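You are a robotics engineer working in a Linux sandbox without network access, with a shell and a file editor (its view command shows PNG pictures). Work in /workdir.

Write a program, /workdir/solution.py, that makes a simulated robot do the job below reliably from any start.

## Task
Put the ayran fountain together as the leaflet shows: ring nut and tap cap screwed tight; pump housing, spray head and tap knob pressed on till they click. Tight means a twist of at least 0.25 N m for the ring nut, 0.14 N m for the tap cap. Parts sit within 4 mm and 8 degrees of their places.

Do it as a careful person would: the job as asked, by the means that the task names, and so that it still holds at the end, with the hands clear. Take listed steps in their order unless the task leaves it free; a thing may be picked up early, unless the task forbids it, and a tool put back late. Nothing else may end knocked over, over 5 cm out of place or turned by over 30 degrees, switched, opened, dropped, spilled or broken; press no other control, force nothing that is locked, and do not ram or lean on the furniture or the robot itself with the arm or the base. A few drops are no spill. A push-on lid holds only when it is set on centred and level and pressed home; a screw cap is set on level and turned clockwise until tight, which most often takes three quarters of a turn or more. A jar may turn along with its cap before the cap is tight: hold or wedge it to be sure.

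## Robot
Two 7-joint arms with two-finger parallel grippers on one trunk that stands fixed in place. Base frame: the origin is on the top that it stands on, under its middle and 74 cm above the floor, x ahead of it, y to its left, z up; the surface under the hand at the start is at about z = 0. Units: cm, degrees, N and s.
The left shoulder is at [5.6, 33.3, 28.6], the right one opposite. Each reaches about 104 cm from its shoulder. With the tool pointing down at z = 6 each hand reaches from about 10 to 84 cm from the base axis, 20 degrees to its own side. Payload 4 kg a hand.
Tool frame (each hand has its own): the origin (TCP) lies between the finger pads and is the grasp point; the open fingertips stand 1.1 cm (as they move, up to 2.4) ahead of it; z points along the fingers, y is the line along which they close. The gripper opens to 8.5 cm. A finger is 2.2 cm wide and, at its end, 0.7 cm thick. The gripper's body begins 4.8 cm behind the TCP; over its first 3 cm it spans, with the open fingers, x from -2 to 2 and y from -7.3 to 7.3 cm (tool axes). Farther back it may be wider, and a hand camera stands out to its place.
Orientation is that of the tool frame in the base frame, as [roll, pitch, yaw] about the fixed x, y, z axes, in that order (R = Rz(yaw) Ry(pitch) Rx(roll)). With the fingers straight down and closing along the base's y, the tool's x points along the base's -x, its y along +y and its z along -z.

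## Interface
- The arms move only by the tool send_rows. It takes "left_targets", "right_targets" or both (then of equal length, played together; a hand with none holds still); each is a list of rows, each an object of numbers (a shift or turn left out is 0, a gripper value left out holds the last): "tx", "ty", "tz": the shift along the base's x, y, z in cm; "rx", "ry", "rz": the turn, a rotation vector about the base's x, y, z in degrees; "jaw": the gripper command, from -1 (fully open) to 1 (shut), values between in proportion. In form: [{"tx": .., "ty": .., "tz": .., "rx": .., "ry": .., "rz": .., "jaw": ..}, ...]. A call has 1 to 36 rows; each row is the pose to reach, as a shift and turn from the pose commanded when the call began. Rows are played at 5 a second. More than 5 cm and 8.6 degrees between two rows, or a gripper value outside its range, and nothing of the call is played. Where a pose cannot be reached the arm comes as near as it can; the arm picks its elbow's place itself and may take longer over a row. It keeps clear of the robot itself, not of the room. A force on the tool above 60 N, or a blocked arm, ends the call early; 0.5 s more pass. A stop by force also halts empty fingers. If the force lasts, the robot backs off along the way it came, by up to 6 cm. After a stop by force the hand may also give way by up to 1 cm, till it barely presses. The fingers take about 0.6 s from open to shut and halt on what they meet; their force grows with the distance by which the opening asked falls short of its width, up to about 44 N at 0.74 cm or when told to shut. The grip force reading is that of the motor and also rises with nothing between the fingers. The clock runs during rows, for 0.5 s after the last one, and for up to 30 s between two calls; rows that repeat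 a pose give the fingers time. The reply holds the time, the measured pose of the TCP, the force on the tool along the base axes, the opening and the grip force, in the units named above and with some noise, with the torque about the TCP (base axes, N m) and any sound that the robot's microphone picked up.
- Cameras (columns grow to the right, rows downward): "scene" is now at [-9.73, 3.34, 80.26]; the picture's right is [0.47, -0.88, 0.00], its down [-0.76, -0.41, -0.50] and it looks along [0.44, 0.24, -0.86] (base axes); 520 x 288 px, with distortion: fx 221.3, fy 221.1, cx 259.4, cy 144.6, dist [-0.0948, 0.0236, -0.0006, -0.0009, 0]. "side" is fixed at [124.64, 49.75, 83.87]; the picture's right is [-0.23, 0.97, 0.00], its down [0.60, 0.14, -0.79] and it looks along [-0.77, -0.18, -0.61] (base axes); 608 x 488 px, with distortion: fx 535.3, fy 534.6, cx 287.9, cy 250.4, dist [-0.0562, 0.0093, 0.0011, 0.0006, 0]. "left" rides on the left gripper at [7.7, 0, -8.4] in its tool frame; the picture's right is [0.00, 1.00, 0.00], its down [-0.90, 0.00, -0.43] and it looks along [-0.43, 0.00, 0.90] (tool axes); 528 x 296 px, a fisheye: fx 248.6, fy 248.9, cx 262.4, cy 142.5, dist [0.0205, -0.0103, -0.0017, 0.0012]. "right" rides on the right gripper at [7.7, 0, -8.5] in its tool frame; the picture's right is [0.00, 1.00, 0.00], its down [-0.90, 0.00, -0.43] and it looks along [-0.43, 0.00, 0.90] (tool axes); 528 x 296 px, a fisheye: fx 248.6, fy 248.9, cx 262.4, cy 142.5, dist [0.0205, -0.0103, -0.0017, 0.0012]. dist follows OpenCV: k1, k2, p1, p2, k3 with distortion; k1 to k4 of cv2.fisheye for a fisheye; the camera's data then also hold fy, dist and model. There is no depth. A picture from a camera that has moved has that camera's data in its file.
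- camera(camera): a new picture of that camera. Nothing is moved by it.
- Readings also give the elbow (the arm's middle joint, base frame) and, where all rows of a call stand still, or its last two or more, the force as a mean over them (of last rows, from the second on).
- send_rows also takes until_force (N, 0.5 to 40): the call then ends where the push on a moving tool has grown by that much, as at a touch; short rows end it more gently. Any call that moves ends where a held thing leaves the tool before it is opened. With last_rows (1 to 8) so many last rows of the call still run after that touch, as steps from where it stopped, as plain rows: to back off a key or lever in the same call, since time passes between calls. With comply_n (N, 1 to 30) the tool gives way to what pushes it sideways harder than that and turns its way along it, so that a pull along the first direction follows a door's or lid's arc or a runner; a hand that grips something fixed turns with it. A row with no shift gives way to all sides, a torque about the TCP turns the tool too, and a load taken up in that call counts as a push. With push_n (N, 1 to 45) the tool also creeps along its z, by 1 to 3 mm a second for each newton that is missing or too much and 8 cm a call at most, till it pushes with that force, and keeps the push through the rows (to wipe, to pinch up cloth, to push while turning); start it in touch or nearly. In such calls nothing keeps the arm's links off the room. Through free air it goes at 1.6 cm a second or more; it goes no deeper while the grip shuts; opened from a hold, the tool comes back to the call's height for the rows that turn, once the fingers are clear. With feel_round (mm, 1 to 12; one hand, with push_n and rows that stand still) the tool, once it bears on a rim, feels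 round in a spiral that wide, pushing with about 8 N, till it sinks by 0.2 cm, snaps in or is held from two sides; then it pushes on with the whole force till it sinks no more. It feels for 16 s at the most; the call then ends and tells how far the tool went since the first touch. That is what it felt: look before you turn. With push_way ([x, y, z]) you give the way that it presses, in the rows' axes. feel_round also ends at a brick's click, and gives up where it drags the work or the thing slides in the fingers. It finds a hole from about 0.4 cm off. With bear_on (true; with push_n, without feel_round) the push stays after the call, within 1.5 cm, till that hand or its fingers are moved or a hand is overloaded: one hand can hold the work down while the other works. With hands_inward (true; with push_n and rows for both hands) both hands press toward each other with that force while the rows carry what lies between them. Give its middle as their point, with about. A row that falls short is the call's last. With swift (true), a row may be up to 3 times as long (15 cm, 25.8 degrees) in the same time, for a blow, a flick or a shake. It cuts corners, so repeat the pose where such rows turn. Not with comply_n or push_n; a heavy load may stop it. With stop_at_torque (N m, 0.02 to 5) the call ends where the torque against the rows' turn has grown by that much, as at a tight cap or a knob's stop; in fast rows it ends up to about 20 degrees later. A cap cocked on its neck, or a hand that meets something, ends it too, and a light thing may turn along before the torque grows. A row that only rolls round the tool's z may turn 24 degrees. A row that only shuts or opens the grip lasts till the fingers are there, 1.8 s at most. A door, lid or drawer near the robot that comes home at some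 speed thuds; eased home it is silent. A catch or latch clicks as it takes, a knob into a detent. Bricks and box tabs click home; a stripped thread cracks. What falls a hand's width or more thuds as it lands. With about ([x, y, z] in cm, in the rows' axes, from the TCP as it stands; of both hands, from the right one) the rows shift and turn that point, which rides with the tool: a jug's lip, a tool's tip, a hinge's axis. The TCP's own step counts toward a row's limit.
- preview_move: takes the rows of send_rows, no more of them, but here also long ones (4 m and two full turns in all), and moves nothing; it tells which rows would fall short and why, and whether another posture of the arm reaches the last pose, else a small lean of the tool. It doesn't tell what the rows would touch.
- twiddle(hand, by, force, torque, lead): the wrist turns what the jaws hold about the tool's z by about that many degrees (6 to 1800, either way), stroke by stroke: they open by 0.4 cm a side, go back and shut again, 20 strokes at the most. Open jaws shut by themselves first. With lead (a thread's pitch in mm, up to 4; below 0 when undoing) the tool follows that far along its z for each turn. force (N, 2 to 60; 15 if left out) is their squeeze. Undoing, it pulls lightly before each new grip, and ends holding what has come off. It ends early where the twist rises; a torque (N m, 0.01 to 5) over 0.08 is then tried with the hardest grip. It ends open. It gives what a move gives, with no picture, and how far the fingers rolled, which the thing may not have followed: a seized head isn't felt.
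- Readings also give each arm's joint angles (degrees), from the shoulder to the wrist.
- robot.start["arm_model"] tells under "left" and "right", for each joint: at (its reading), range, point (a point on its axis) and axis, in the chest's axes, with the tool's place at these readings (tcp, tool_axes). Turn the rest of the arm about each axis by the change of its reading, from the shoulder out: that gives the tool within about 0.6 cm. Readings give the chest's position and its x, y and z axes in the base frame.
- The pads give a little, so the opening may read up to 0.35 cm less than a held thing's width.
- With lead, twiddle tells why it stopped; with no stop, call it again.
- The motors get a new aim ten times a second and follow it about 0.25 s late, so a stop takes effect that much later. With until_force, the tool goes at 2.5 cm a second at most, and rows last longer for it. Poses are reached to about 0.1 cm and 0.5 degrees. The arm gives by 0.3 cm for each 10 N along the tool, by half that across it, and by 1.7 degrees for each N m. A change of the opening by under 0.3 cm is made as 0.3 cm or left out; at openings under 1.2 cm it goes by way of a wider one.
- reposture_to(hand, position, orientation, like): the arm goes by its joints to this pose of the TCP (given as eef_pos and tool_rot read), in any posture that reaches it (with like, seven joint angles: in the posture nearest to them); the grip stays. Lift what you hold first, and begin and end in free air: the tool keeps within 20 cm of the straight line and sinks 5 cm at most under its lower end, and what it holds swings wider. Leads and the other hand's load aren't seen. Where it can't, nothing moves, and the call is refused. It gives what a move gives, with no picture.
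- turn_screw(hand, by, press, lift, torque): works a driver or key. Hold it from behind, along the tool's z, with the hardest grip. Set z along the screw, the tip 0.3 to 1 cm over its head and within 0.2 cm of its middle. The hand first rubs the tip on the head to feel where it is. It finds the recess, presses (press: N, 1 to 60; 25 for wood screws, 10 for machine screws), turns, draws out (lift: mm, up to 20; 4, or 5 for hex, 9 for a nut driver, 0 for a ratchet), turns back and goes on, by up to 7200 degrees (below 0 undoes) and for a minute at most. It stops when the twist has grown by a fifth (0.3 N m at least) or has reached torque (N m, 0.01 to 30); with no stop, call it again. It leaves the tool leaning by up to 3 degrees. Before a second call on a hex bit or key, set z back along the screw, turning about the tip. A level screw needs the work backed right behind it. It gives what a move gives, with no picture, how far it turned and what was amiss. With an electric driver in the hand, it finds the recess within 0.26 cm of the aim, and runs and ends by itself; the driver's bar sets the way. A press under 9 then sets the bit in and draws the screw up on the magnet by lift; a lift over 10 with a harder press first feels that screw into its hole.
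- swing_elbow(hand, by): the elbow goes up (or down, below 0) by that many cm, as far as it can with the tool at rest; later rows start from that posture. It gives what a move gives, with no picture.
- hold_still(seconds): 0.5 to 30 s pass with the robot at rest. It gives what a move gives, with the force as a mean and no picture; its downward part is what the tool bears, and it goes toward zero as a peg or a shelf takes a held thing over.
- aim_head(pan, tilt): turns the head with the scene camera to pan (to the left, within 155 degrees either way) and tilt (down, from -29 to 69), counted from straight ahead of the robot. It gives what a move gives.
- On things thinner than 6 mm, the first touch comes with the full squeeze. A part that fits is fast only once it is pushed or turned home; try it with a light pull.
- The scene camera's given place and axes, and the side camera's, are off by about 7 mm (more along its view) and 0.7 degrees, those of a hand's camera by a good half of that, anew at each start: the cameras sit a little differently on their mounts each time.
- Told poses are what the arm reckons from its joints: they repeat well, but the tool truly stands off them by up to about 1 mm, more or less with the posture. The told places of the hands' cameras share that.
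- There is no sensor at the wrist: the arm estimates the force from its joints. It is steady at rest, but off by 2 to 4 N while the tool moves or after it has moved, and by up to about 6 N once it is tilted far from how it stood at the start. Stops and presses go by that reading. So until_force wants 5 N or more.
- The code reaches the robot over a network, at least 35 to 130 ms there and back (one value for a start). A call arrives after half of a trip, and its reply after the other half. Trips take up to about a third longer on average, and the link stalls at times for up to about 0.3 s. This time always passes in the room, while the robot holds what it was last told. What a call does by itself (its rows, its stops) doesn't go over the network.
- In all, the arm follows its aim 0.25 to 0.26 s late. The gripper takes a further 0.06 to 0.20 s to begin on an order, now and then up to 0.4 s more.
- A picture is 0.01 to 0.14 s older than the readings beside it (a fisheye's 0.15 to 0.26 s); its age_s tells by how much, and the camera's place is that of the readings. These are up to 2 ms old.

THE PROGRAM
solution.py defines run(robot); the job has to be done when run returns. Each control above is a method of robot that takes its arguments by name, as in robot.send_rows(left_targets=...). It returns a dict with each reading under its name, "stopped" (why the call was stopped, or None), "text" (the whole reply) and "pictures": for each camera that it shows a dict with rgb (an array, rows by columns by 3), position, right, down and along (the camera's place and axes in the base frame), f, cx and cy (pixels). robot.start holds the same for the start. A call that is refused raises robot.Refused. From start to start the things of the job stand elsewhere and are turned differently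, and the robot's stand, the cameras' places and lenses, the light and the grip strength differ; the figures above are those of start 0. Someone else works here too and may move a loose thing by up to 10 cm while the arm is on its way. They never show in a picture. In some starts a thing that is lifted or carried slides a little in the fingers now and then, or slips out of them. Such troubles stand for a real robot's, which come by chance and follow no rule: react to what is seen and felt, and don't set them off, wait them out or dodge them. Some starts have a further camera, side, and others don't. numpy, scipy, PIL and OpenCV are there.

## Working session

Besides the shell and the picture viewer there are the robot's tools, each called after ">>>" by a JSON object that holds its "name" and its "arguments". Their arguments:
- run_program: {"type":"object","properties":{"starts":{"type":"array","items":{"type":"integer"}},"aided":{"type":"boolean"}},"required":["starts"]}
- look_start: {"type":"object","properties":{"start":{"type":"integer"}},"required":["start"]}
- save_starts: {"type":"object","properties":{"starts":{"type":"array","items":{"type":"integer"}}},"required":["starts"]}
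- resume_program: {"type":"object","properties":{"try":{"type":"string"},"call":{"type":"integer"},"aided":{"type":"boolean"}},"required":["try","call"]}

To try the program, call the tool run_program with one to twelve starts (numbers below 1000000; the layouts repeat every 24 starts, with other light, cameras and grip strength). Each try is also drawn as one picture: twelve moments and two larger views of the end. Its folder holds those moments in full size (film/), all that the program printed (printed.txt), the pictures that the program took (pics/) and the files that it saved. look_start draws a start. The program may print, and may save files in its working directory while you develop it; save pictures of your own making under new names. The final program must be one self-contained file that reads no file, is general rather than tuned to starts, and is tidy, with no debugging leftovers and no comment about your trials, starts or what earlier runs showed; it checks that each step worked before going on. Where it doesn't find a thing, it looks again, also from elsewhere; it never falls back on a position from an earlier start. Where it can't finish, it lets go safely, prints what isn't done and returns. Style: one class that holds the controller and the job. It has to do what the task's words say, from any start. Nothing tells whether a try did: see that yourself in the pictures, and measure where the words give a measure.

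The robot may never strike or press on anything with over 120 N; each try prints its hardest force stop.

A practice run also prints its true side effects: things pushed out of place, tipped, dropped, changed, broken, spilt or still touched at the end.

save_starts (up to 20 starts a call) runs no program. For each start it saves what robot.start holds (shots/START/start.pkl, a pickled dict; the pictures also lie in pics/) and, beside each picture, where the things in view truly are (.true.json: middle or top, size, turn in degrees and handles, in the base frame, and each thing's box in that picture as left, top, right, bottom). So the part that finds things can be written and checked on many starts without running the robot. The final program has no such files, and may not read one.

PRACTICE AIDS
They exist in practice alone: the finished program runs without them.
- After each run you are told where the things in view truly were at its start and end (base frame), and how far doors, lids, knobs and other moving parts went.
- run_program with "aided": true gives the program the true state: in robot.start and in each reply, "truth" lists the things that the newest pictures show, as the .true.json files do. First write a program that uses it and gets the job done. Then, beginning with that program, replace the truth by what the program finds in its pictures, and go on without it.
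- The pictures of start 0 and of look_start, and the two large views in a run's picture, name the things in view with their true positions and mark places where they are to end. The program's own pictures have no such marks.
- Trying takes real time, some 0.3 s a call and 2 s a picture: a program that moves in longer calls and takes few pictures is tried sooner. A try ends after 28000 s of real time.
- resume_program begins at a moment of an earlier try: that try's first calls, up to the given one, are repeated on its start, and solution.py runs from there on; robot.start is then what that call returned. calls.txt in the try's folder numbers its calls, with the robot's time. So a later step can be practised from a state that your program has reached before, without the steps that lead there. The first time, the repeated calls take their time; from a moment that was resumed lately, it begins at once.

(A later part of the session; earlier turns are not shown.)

```bash
cd /workdir; ls; ls dev tmp runs | head -150; cat dev/base.py dev/h.py dev/cam.py
```

```text
dev
pics
runs
shots
solution.py
start0
tmp
dev:
ba.py
base.py
cam.py
data.py
h.py
meas.py
x1.py
x2.py
x3.py

runs:
003_start0
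004_start7
005_start7
006_start7
007_start7
008_start7
009_start7
010_start7
011_start7
012_start7
013_start7
014_start7
015_start7
016_start7
017_start7
018_start102
018_start106
018_start111
018_start119
018_start96
018_start97
019_start7
020_start7

tmp:
L0.png
L1.png
L10.png
L11.png
L12.png
L13.png
L14.png
L15.png
L16.png
L17.png
L18.png
L19.png
L2.png
L20.png
L21.png
L22.png
L23.png
L3.png
L4.png
L5.png
L6.png
L7.png
L8.png
L9.png
X.pkl
a.py
all.txt
b.py
c.py
d.py
l.py
left.png
m.png
m0.png
m1.png
m2.png
mont.py
pm.py
right.png
scene.png
side.png
xr.npy
import numpy as np, cv2, json, pickle
np.set_printoptions(suppress=True)
from scipy.spatial.transform import Rotation as Rot

def down(yaw=0.0, pitch=0.0):
    """fingers down; yaw 0: camera on the robot's side looking ahead."""
    return Rot.from_euler('ZY', [yaw, pitch], degrees=True) * Rot.from_euler('xyz', [180, 0, 180], degrees=True)

class Base:
    def __init__(self, robot):
        self.robot = robot
        self.r = robot.start
        self.truth = {}
        self.n = 0
        self.note(robot.start)
    def note(self, r):
        if 'left_eef_pos' in r: self.r = r
        t = r.get('truth')
        if t:
            for x in (t['things'] if isinstance(t, dict) else t): self.truth[x['name']] = x
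        for l in r['text'].split('\n'):
            if l != 'taken' and (':' not in l or l.split(':')[0] not in r or 'sound' in l or 'reach' in l): print('   >', l)
        return r
    def pos(self, h): return np.array(self.r[h + '_eef_pos'], float)
    def rot(self, h): return Rot.from_euler('xyz', self.r[h + '_tool_rot'], degrees=True)
    def ang(self, h):
        a = (self.rot(h) * down().inv()).as_euler('ZYX', degrees=True)
        p = self.pos(h); q7 = self.r[h + '_joint angles'][6]
        az = np.degrees(np.arctan2(p[1] - (33 if h == 'left' else -33), p[0] - 6))
        guess = az - 180 + (-q7 if h == 'left' else q7)
        a[0] += 360 * np.round((guess - a[0]) / 360)
        return a
    def plan(self, h, p=None, yaw=None, pitch=None, roll=0):
        p0 = self.pos(h); a0 = self.ang(h)
        p1 = p0 if p is None else np.array(p, float)
        a1 = np.array([a0[0] if yaw is None else yaw, a0[1] if pitch is None else pitch, roll])
        return p0, a0, p1, a1
    def move(self, h, p=None, yaw=None, pitch=0, jaw=None, step=4.0, turn=8.0, hold=0, roll=0, **kw):
        p0, a0, p1, a1 = self.plan(h, p, yaw, pitch, roll)
        n = int(max(1, np.ceil(np.linalg.norm(p1 - p0) / step), np.ceil(np.linalg.norm(a1 - a0) / turn)))
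        k = int(max(np.ceil(n / 32), np.ceil(np.linalg.norm(a1 - a0) / 170))); m = int(np.ceil(n / k))
        O = lambda s: Rot.from_euler('ZYX', a0 + (a1 - a0) * s, degrees=True)
        for j in range(k):
            rows = []
            for i in list(range(1, m + 1)) + [m] * (hold if j == k - 1 else 0):
                w = (O((j + i / m) / k) * O(j / k).inv()).as_rotvec(degrees=True)
                row = dict(zip(('tx', 'ty', 'tz', 'rx', 'ry', 'rz'), map(float, np.r_[(p1 - p0) * i / m / k, w])))
                if jaw is not None: row['jaw'] = float(jaw)
                rows.append(row)
            r = self.note(self.robot.send_rows(**{h + '_targets': rows}, **kw))
            if r['stopped']:
                break
        return r
    def jaw(self, h, v, n=3):
        return self.note(self.robot.send_rows(**{h + '_targets': [{'jaw': float(v)}] * n}))
    def look(self, cam, tag=''):
        r = self.note(self.robot.camera(camera=cam))
        p = dict(r['pictures'][cam]); self.n += 1
        if cam in ('left', 'right'):
            p['tcp'] = self.pos(cam); p['rpy'] = self.r[cam + '_tool_rot']; p['width'] = self.r[cam + '_width']; p['q'] = self.r[cam + '_joint angles']
        p['truth'] = dict(self.truth)
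        pickle.dump(p, open(f'p{self.n:03d}_{cam}_{tag}.pkl', 'wb'))
        return p
    def view(self, h, target, dist, yaw, pitch=0, tag='', minz=0, up=0):
        R = down(yaw, pitch)
        along = Rot.from_euler('y', up, degrees=True).apply([-0.43, 0, 0.903])
        p = np.array(target) - R.apply(along) * dist - R.apply([7.7, 0, -8.4])
        if p[2] < minz: p = p - R.apply(along) * (minz - p[2]) / -R.apply(along)[2]
        self.move(h, p, yaw, pitch, hold=2)
        return self.look(h, tag)
    def show(self, h, tag=''):
        r = self.r
        print(tag, h, 't', r['clock'], r[h + '_eef_pos'], np.round(self.ang(h), 1), 'F', r[h + '_contact_force'], 'T', r[h + '_ft_torque'], 'w', r[h + '_width'], 'g', r[h + '_grip_force'], 'q7', r[h + '_joint angles'][6], (r['stopped'] or '')[:90])

def tip(w): return 1.1 + np.sqrt(5.75**2 - (3.7 - (8.53 - w) / 2)**2) - 4.4
def J(w): return 1 - 2 * w / 8.5
def U(a): return np.array([np.cos(np.radians(a)), np.sin(np.radians(a)), 0])
Z = np.array([0, 0, 1.0])
def both(b, pl, pr, dyaw=0, jaw=None, step=2.0, **kw):
    dl, dr = np.array(pl) - b.pos('left'), np.array(pr) - b.pos('right')
    n = int(max(1, np.ceil(max(np.linalg.norm(dl), np.linalg.norm(dr)) / step), np.ceil(abs(dyaw) / 4)))
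    mk = lambda d: [dict(zip(('tx', 'ty', 'tz', 'rz'), map(float, np.r_[d, dyaw] * i / n)), **({} if jaw is None else {'jaw': jaw})) for i in range(1, n + 1)]
    return b.note(b.robot.send_rows(left_targets=mk(dl), right_targets=mk(dr), **kw))
def fine(b, h, p, yaw, pitch=0, n=3):
    for i in range(n):
        e = np.array(p) - b.pos(h); a = b.ang(h) - [yaw, pitch, 0]
        print('      fine', e.round(2), a.round(1))
        if np.abs(e).max() < 0.025 and np.abs(a).max() < 0.15: return
        b.move(h, p, yaw, pitch, hold=1)
    print('      fine', (np.array(p) - b.pos(h)).round(2), (b.ang(h) - [yaw, pitch, 0]).round(1))
def shift(b, h, d, step=1.0, hold=0, jaw=None, **kw):
    d = np.array(d, float); n = int(min(36 - hold, max(1, np.ceil(np.linalg.norm(d) / step))))
    rows = [dict(zip(('tx', 'ty', 'tz'), map(float, d * i / n)), **({} if jaw is None else {'jaw': jaw})) for i in list(range(1, n + 1)) + [n] * hold]
    return b.note(b.robot.send_rows(**{h + '_targets': rows}, **kw))
def tr(b, n):
    t = b.truth[n]; print('   truth', n, t['centre'], t['yaw'], t['tilt'], t['foot_top_z']); return t
AX = np.array([23.085, 27.413, 0]); FA = 7.0
def pick(b, name, c, ztip, w, yaw, opening, lift=3):
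    h = 'left'; c = np.array([c[0], c[1], 0]); g = c + Z * (ztip + tip(w))
    p = b.pos(h)
    if p[2] < 34: b.move(h, [p[0], p[1], 36], None)
    b.move(h, [g[0], g[1], 36], yaw, jaw=J(opening)); b.move(h, g + Z * 3, yaw, hold=1); shift(b, h, g - b.pos(h), 0.5, 1, until_force=8)
    b.show(h, 'at'); b.jaw(h, 1, 4); b.show(h, 'grip'); b.look(h, 'grip'); t = tr(b, name)
    rel = b.pos(h) - c - Z * t['foot_top_z'][0]
    shift(b, h, Z * lift, step=0.5); b.show(h, 'up');  b.look(h, 'up'); tr(b, name)
    return rel
def put(b, name, rel, p, depth, yaw, safe=40, F=6, up=1):
    h = 'left'; p = np.array(p) + rel; q = b.pos(h)
    b.move(h, [q[0], q[1], safe], None, step=2); b.move(h, [p[0], p[1], safe], yaw, step=2)
    b.move(h, p + Z * (up + 2), yaw, hold=1, step=2); shift(b, h, p + Z * up - b.pos(h), hold=1); b.look(h, 'hover'); tr(b, name)
    shift(b, h, p - Z * depth - b.pos(h), step=0.1, until_force=F); b.show(h, f'set foot {(b.pos(h) - rel).round(2)}'); b.look(h, 'set'); tr(b, name)
def heard(r): print('      heard', r.get('heard'), '| allow', r.get("left joints allow a turn about the tool's z of"))
def like(h, p, yaw, pitch=0):
    s = 1 if h == 'left' else -1
    R = down(yaw, pitch); z = R.apply([0, 0, 1]); w = np.array(p) - 30.95 * z - [6, 33 * s, 28.6]
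    az = np.degrees(np.arctan2(w[1], w[0])); r = np.hypot(w[0], w[1]); d = np.linalg.norm(w)
    q4 = np.degrees(np.arccos(np.clip((d * d - 42.1**2 - 31.4**2) / (2 * 42.1 * 31.4), -1, 1)))
    q2 = np.degrees(np.arctan2(r, w[2]) - np.arctan2(31.4 * np.sin(np.radians(q4)), 42.1 + 31.4 * np.cos(np.radians(q4))))
    q7 = s * ((az - yaw) % 360 - 180)
    return [float(v) for v in (-s * az, q2, 0, q4, 0, 180 - q2 - q4, q7)]
def repo(b, h, p, yaw, pitch=0):
    L = like(h, p, yaw, pitch); t = b.r['clock']
    try:
        r = b.note(b.robot.reposture_to(hand=h, position=[float(v) for v in p], orientation=[float(v) for v in down(yaw, pitch).as_euler('xyz', degrees=True)], like=L))
        print('repo', p, yaw, pitch, 'dt', round(r['clock'] - t, 1), np.round(L), r[h + '_joint angles'], (b.pos(h) - p).round(2), b.ang(h).round(1), r[h + '_elbow'], r['stopped'])
    except b.robot.Refused as e: print('refused', p, yaw, pitch, e)
import numpy as np, cv2, json
class Cam:
    def __init__(s, p):
        s.rgb = p.get('rgb'); s.p = np.array(p['position'], float)
        s.R = np.array([p['right'], p['down'], p['along']], float)
        s.f = np.array([p['f'], p.get('fy', p['f'])]); s.c = np.array([p['cx'], p['cy']]); s.k = np.array(p['dist'], float); s.fish = p.get('model') == 'fisheye'
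    def project(s, P):
        q = (np.asarray(P, float) - s.p) @ s.R.T
        if s.fish:
            r = np.hypot(q[..., 0], q[..., 1]) + 1e-9; t = np.arctan2(r, q[..., 2]); t2 = t * t
            d = t * (1 + t2 * (s.k[0] + t2 * (s.k[1] + t2 * (s.k[2] + t2 * s.k[3]))))
            return q[..., :2] * (d / r)[..., None] * s.f + s.c
        x = q[..., 0] / q[..., 2]; y = q[..., 1] / q[..., 2]; r2 = x * x + y * y; k = s.k
        g = 1 + r2 * (k[0] + r2 * (k[1] + r2 * k[4]))
        return np.stack([x * g + 2 * k[2] * x * y + k[3] * (r2 + 2 * x * x), y * g + k[2] * (r2 + 2 * y * y) + 2 * k[3] * x * y], -1) * s.f + s.c
    def ray(s, uv):
        m = (np.asarray(uv, float) - s.c) / s.f; d = np.hypot(m[..., 0], m[..., 1]) + 1e-9; t = d.copy()
        for _ in range(8):
            t2 = t * t; t = d / (1 + t2 * (s.k[0] + t2 * (s.k[1] + t2 * (s.k[2] + t2 * s.k[3]))))
        return np.concatenate([m * (np.sin(t) / d)[..., None], np.cos(t)[..., None]], -1) @ s.R
    def plane(s, o, u, v, w, h, res):
        a, b = np.meshgrid(np.arange(-w / 2, w / 2, res), np.arange(-h / 2, h / 2, res))
        m = s.project(np.array(o) + a[..., None] * np.array(u) + b[..., None] * np.array(v)).astype(np.float32)
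        return cv2.remap(s.rgb, m[..., 0], m[..., 1], cv2.INTER_CUBIC)
def load(f):
    p = json.load(open(f[:-4] + '.json')); p['rgb'] = cv2.imread(f)[..., ::-1].copy(); return Cam(p)
```

```bash
cd /workdir; cat dev/x3.py dev/ba.py dev/meas.py dev/data.py tmp/pm.py; cat dev/x2.py
```

```text
def run(robot):
    b = Base(robot); h = 'left'
    for k in ('left', 'right'):
        p = b.pos(k); b.move(k, [p[0], p[1], 42], None, step=5)
    b.move('right', [50, -40, 44], -60, step=4.9)
    b.look('scene')
    for yaw, ys in ((-90, (75, 50, 25, 0, -18)), (-270, (-15, 10, 35, 58))):
        for y in ys:
            b.move(h, [35, y, 40], yaw, step=4.9, turn=8.5, hold=2); b.look(h, 'survey')
    T = b.truth
    def at(n):
        t = T[n]; return np.array([t['centre'][0], t['centre'][1], 0]), t['yaw'] - 90
    c, f = at('ayran fountain'); A = c - 4.5 * U(f)
    for yaw, z, off, side, pitch in ((-270, 27, 0, 0, 0), (-180, 25, -5, 4, 0), (-90, 27, 0, 0, 0), (-90, 36, 6, -8, 0), (-180, 34, 4, -8, 15), (-270, 25, 4, 7, 0), (-225, 26, 0, 0, -20), (-135, 40, -8, 0, 0)):
        b.move(h, A + Z * z + U(yaw) * off + U(yaw + 90) * side, yaw, pitch, step=4.9, turn=8.5, hold=2); b.look(h, 'cal')
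    c, f = at('copper basin'); B = c - 2.7 * U(f)
    for yaw, z, off in ((f - 90, 30, -4), (f - 180, 26, 2), (f - 180, 20, 8)):
        b.move(h, B + Z * z + U(yaw) * off, yaw, step=4.9, turn=8.5, hold=2); b.look(h, 'basin')
    b.move(h, b.pos(h) * [1, 1, 0] + Z * 30, None, step=4.9)
    b.move(h, [42, 45, 30], -180, step=4.9)
    for n, top in (('drip tray', 2.2), ('drip grid', 2), ('tap cap', 1.6), ('tap knob', 2.4), ('pump housing', 5.3), ('spray head', 2.7), ('froth dish', 3.4), ('impeller', 1.7), ('ring nut', 1.5), ('basin gasket', 0.8), ('tap piston', 8.7), ('riser tube', 11)):
        c, f = at(n)
        if np.hypot(c[0] - 6, c[1] - 33) < 24: continue
        yaw = -180 if n not in ('tap piston', 'riser tube') else -100
        if n in ('drip tray', 'drip grid'): yaw = f - 180
        b.move(h, c + Z * max(top + 14, 19), yaw, step=4.9, hold=2, jaw=-1); b.look(h, n.split()[-1] + '-high')
        c, f = at(n)
        b.move(h, c + Z * (top + 4.5), yaw, step=3, hold=2, until_force=10); b.look(h, n.split()[-1] + '-low')
        b.move(h, c + Z * max(top + 14, 19), yaw, step=4.9)
import sys; sys.path.insert(0,'/workdir/dev')
from cam import *
import pickle, glob, itertools
from scipy.spatial.transform import Rotation as Rot
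from scipy.optimize import least_squares
def get(run,n):
    f=glob.glob(f'/workdir/runs/{run}_*/p{int(n):03d}_*.pkl')[0]
    p=pickle.load(open(f,'rb')); c=Cam(p); c.d=p; c.name=f.split('/')[-1][:-4]; return c
def corrected(c,x):
    import copy; d=copy.copy(c); d.p=c.p+c.R.T@x[:3]; d.R=Rot.from_rotvec(x[3:6],degrees=True).as_matrix().T@c.R; return d
def feats(c):
    g=cv2.cvtColor(c.rgb,cv2.COLOR_RGB2GRAY); g=cv2.resize(g,None,fx=2,fy=2,interpolation=cv2.INTER_CUBIC)
    m=np.full(g.shape,255,np.uint8); m[350:]=0; m[350:,390:660]=255; m[560:]=0
    k,d=cv2.SIFT_create(contrastThreshold=0.015,enable_precise_upscale=True).detectAndCompute(g,m)
    return (np.array([a.pt for a in k])+0.5)/2-0.5, d
def calibrate(cams,verbose=True):
    F=[feats(c) for c in cams]; M=[]
    bf=cv2.BFMatcher()
    for i,j in itertools.combinations(range(len(cams)),2):
        if np.linalg.norm(cams[i].p-cams[j].p)<3: continue
        m=[(a.queryIdx,a.trainIdx) for a,b in bf.knnMatch(F[i][1],F[j][1],k=2) if a.distance<0.7*b.distance]
        if len(m)<8: continue
        m=np.array(m); ri=cams[i].ray(F[i][0][m[:,0]])@cams[i].R.T; rj=cams[j].ray(F[j][0][m[:,1]])@cams[j].R.T
        M.append((i,j,ri,rj))
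    def res(x,M):
        C=[corrected(c,x) for c in cams]; o=[]
        for i,j,ri,rj in M:
            a=ri@C[i].R; b=rj@C[j].R; t=C[j].p-C[i].p; t/=np.linalg.norm(t)
            e=np.cross(a,b)@t/np.sqrt((np.cross(a,t)**2).sum(1)+(np.cross(b,t)**2).sum(1))
            o.append(e*248)
        return np.concatenate(o+[x/3])
    x=np.zeros(6)
    for s in (3,1,0.4):
        r=least_squares(res,x,args=(M,),loss='cauchy',f_scale=s); x=r.x
    e=r.fun
    if verbose: print('n',len(e),'inl',(abs(e)<1).sum(),'med',np.median(abs(e[abs(e)<2])),'x',x.round(3),'sd',(0.3*np.sqrt(np.diag(np.linalg.inv(r.jac.T@r.jac)))).round(3))
    return x
if __name__=='__main__':
    calibrate([get('004',n) for n in range(2,7)])
    calibrate([get('004',n) for n in range(2,18)])
    calibrate([get('004',n) for n in range(18,38)])
    calibrate([get('004',n) for n in range(2,38)])
    calibrate([get('004',n) for n in range(38,44)])
    for n in (2,5,20,31,39):
        c=get('004',n); R=Rot.from_euler('xyz',c.d['rpy'],degrees=True); print(R.inv().apply(c.p-c.d['tcp']).round(3),R.inv().apply(c.R).round(4).tolist())
    for i in range(0,24,3):
        s=pickle.load(open(f'/workdir/shots/{i}/start.pkl','rb'))
        for h in('left','right'):
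            c=Cam(s['pictures'][h]); R=Rot.from_euler('xyz',s[h+'_tool_rot'],degrees=True); print(i,h,R.inv().apply(c.p-s[h+'_eef_pos']).round(2),R.inv().apply(c.R[2]).round(3),c.f,c.c,c.k)
from ba import *
from scipy.ndimage import map_coordinates
XL=np.array([0.24,-0.008,-0.096,0.088,-0.457,-0.188])
def top(c,o,z,w=10,res=0.02,yaw=0):
    a=np.radians(yaw); f=np.array([np.cos(a),np.sin(a),0]); l=np.array([-f[1],f[0],0])
    im=c.plane([o[0],o[1],z],f,-l,w,w,res)
    im=np.ascontiguousarray(im[...,::-1]); n=im.shape[0]
    return im
def grid(im,w,res,step=1,col=(0,255,0)):
    n=im.shape[0]; m=im.shape[1]; o=im.copy()
    for k in np.arange(-int(w/2),int(w/2)+1,step):
        for l in np.arange(-int(w/2),int(w/2)+1,step):
            cv2.circle(o,(int(round(m/2+k/res)),int(round(n/2+l/res))),2 if (k==0 or l==0) else 1,col,-1)
    return o
def circ(o,r,z,n=72):
    t=np.linspace(0,2*np.pi,n,endpoint=False); return np.c_[o[0]+r*np.cos(t),o[1]+r*np.sin(t),np.full(n,z)]
def crop(c,P,half,sc,curves=(),gain=1):
    u=c.project(np.array(P,float)); x0,y0=u[0]-half,u[1]-half
    M=np.array([[sc,0,-x0*sc],[0,sc,-y0*sc]]); im=cv2.warpAffine(c.rgb[...,::-1].copy(),M,(int(2*half*sc),)*2,flags=cv2.INTER_CUBIC)
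    if gain!=1: im=(255*(im/255.)**(1/gain)).astype(np.uint8)
    for k,Q in enumerate(curves):
        for q in (c.project(Q)-[x0,y0])*sc: cv2.circle(im,(int(round(q[0]*4)),int(round(q[1]*4))),4,[(0,255,0),(255,0,255),(0,255,255),(255,255,0),(0,0,255)][k%5],-1,cv2.LINE_AA,2)
    return im
def save(ims,cols,f='/workdir/tmp/m.png'):
    ims=list(ims); H=max(i.shape[0] for i in ims); W=max(i.shape[1] for i in ims)
    ims=[cv2.copyMakeBorder(i,0,H-i.shape[0],0,W-i.shape[1],0) for i in ims]
    while len(ims)%cols: ims.append(np.zeros_like(ims[0]))
    cv2.imwrite(f,np.vstack([np.hstack(ims[r:r+cols]) for r in range(0,len(ims),cols)]))
def edges(c,P,T,k):
    u=c.project(P); t=c.project(P+T*0.01)-u; t/=np.linalg.norm(t,axis=1)[:,None]; n=np.c_[t[:,1],-t[:,0]]
    s=np.arange(-k-1,k+1.01,0.25); q=u[:,None]+n[:,None]*s[:,None]
    im=cv2.GaussianBlur(c.rgb.astype(np.float32),(0,0),0.5)
    v=cv2.remap(im,q[...,0].astype(np.float32),q[...,1].astype(np.float32),cv2.INTER_CUBIC)
    g=np.linalg.norm(v[:,4:]-v[:,:-4],axis=2); s=s[2:-2]; j=g[:,1:-1].argmax(1)+1; i=np.arange(len(P))
    a,b,d=g[i,j-1],g[i,j],g[i,j+1]; off=s[j]+0.25*np.clip(0.5*(a-d)/(a-2*b+d-1e-6),-1,1)
    ok=(b>=a)&(b>=d)&(b>6)&(u[:,0]>3)&(u[:,0]<524)&(u[:,1]>3)&(u[:,1]<292)
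    return u+n*off[:,None],n,ok*np.minimum(b,40)/40
def fitcircle(C,x,ks=(3,2,1.5,1.5),fix=()):
    x=np.array(x,float); t=np.linspace(0,2*np.pi,90,endpoint=False); T=np.c_[-np.sin(t),np.cos(t),0*t]; x0=x.copy(); w0=np.zeros(4); w0[list(fix)]=1000
    for k in ks:
        E=[edges(c,circ(x,x[2],x[3],90),T,k) for c in C]
        f=lambda x:np.concatenate([((c.project(circ(x,x[2],x[3],90))-e[0])*e[1]).sum(1)*e[2] for c,e in zip(C,E)]+[(x-x0)*w0])
        r=least_squares(f,x,loss='cauchy',f_scale=0.3); x=r.x
    w=np.concatenate([e[2] for e in E]); return x.round(3), round(float(np.median(abs(r.fun[:-4][w>0]/w[w>0]))),2), round(float((w>0).mean()),2)
import sys; sys.path.insert(0,'/workdir/dev')
from cam import *
import pickle, glob
def cams(pat):
    o=[]
    for f in sorted(glob.glob(f'/workdir/runs/{pat}*.pkl')):
        p=pickle.load(open(f,'rb')); c=Cam(p); c.d=p; c.name=f.split('/')[-1][:-4]; o.append(c)
    return o
def U(a): return np.array([np.cos(np.radians(a)), np.sin(np.radians(a)), 0])
import cv2, numpy as np, sys, pickle, glob
# pm.py cols scale crop(x0,y0,x1,y1|-) glob...
cols, sc, crop = int(sys.argv[1]), float(sys.argv[2]), sys.argv[3]
ims=[]
for g in sys.argv[4:]:
  for f in sorted(glob.glob(f'/workdir/runs/{g}*.pkl')):
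    i=pickle.load(open(f,'rb'))['rgb'][...,::-1].copy()
    if crop!='-':
        x0,y0,x1,y1=map(int,crop.split(',')); i=i[y0:y1,x0:x1]
    i=cv2.resize(i,None,fx=sc,fy=sc,interpolation=cv2.INTER_CUBIC if sc>1 else cv2.INTER_AREA)
    cv2.putText(i,f.split('/')[-2].split('start')[1]+' '+f.split('/')[-1][1:-4].replace('_left',''),(4,12),0,0.4,(0,255,255),1); ims.append(i)
H=max(i.shape[0] for i in ims); W=max(i.shape[1] for i in ims)
ims=[cv2.copyMakeBorder(i,0,H-i.shape[0],0,W-i.shape[1],0) for i in ims]
while len(ims)%cols: ims.append(np.zeros_like(ims[0]))
cv2.imwrite('/workdir/tmp/m.png',np.vstack([np.hstack(ims[r:r+cols]) for r in range(0,len(ims),cols)]))
def run(robot):
    b = Base(robot); h = 'left'
    p0 = b.pos(h); yaw = -83
    for d in ((0.1, 0), (0, 0.15), (-0.2, 0.1), (0.25, 0.25), (0, -0.5)):
        b.move(h, p0 + Z, yaw, hold=1); shift(b, h, p0 + [d[0], d[1], 0] - b.pos(h), hold=1)
        r = shift(b, h, -Z * 2, step=0.15, until_force=6); print(d, 'touch', (b.pos(h) - p0).round(2), b.r['left_contact_force']); tr(b, 'riser tube')
        if b.pos(h)[2] - p0[2] < -1.6: continue
        t = b.r['clock']
        r = b.note(robot.send_rows(left_targets=[{}] * 2, push_n=9, feel_round=6))
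        print('   feel', round(r['clock'] - t, 1), (b.pos(h) - p0).round(2), b.ang(h).round(1), b.r['left_contact_force'], r['stopped'], r['text'].split('head pan')[1][20:]); b.look(h); tr(b, 'riser tube')
        shift(b, h, Z * (p0[2] - b.pos(h)[2]), step=0.5)
```

```bash
cd /workdir; python tmp/pm.py 3 1 - '018_start96/p*survey'; cp tmp/m.png tmp/m0.png; python tmp/pm.py 3 1 - '018_start96/p*cal' '018_start96/p*basin'; cp tmp/m.png tmp/m1.png; ls runs/018_start96; cat shots/0/pics/000_scene.true.json | head -50
```

```text
calls.txt
film
film.png
p001_scene_.pkl
p002_left_survey.pkl
p003_left_survey.pkl
p004_left_survey.pkl
p005_left_survey.pkl
p006_left_survey.pkl
p007_left_survey.pkl
p008_left_survey.pkl
p009_left_survey.pkl
p010_left_survey.pkl
p011_left_cal.pkl
p012_left_cal.pkl
p013_left_cal.pkl
p014_left_cal.pkl
p015_left_cal.pkl
p016_left_cal.pkl
p017_left_cal.pkl
p018_left_cal.pkl
p019_left_basin.pkl
p020_left_basin.pkl
p021_left_basin.pkl
p022_left_tray-high.pkl
p023_left_tray-low.pkl
p024_left_grid-high.pkl
p025_left_grid-low.pkl
p026_left_cap-high.pkl
p027_left_cap-low.pkl
p028_left_knob-high.pkl
p029_left_knob-low.pkl
p030_left_housing-high.pkl
p031_left_housing-low.pkl
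p032_left_head-high.pkl
p033_left_head-low.pkl
p034_left_dish-high.pkl
p035_left_dish-low.pkl
p036_left_impeller-high.pkl
p037_left_impeller-low.pkl
p038_left_nut-high.pkl
p039_left_nut-low.pkl
p040_left_gasket-high.pkl
p041_left_gasket-low.pkl
p042_left_piston-high.pkl
p043_left_piston-low.pkl
pics
printed.txt
solution.py
{"time_s": 0.0, "things": [{"name": "ayran fountain", "centre": [29.7, 26.1, 9.4], "size": [19.0, 28.0, 18.7], "yaw": 85.0, "tilt": 0, "foot_top_z": [0.0, 18.7], "box": [215, 109, 291, 186]}, {"name": "drip tray", "centre": [50.3, 49.6, 1.1], "size": [9.0, 5.6, 2.2], "yaw": 100.0, "tilt": 0, "foot_top_z": [0.0, 2.2], "box": [220, 86, 242, 101]}, {"name": "drip grid", "centre": [49.5, 60.8, 1.0], "size": [8.1, 4.6, 2.0], "yaw": 97.0, "tilt": 0, "foot_top_z": [0.0, 2.0], "box": [202, 80, 221, 93]}, {"name": "basin gasket", "centre": [40.5, 44.0, 0.4], "size": [5.8, 5.8, 0.8], "yaw": 79.0, "tilt": 0, "foot_top_z": [0.0, 0.8], "box": [224, 108, 237, 119]}, {"name": "copper basin", "centre": [37.2, -4.9, 3.0], "size": [25.6, 26.6, 6.0], "yaw": 80.0, "tilt": 0, "foot_top_z": [0.0, 6.0], "box": [300, 136, 365, 193]}, {"name": "impeller", "centre": [33.7, 63.5, 0.9], "size": [3.8, 3.8, 1.7], "yaw": 87.0, "tilt": 0, "foot_top_z": [0.0, 1.7], "box": [183, 103, 191, 111]}, {"name": "riser tube", "centre": [22.2, 47.2, 5.8], "size": [2.6, 2.6, 10.5], "yaw": 67.0, "tilt": 0, "foot_top_z": [0.5, 11.0], "box": [193, 125, 202, 139]}, {"name": "froth dish", "centre": [23.6, 63.7, 1.7], "size": [9.2, 9.2, 3.4], "yaw": 87.0, "tilt": 0, "foot_top_z": [0.0, 3.4], "box": [168, 114, 182, 130]}, {"name": "tap piston", "centre": [24.5, 52.3, 4.6], "size": [1.4, 1.4, 8.2], "yaw": 67.0, "tilt": 0, "foot_top_z": [0.5, 8.7], "box": [188, 120, 194, 130]}, {"name": "ring nut", "centre":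 [36.3, 54.2, 0.8], "size": [5.9, 5.9, 1.5], "yaw": 124.0, "tilt": 0, "foot_top_z": [0.0, 1.5], "box": [200, 105, 213, 117]}, {"name": "pump housing", "centre": [40.6, 71.3, 2.6], "size": [5.4, 5.4, 5.2], "yaw": 89.0, "tilt": 0, "foot_top_z": [0.0, 5.3], "box": [176, 83, 190, 97]}, {"name": "spray head", "centre": [32.3, 70.8, 1.4], "size": [4.0, 4.0, 2.7], "yaw": 92.0, "tilt": 0, "foot_top_z": [0.0, 2.7]}, {"name": "tap cap", "centre": [52.0, 71.5, 0.8], "size": [3.3, 3.3, 1.6], "yaw": 64.0, "tilt": 0, "foot_top_z": [0.0, 1.6], "box": [193, 73, 200, 80]}, {"name": "tap knob", "centre": [38.0, 78.5, 1.2], "size": [2.4, 2.4, 2.4], "yaw": 82.0, "tilt": 0, "foot_top_z": [0.0, 2.4]}, {"name": "leaflet", "centre": [-0.2, 61.8, 13.3], "size": [42.0, 19.3, 26.5], "yaw": 72.0, "tilt": 0, "foot_top_z": [0.0, 26.5], "box": [60, 100, 188, 227]}, {"name": "drying block", "centre": [23.3, 49.8, 1.4], "size": [11.0, 5.0, 2.7], "yaw": 67.0, "tilt": 0, "foot_top_z": [0.0, 2.7], "box": [185, 122, 209, 146]}]}
```

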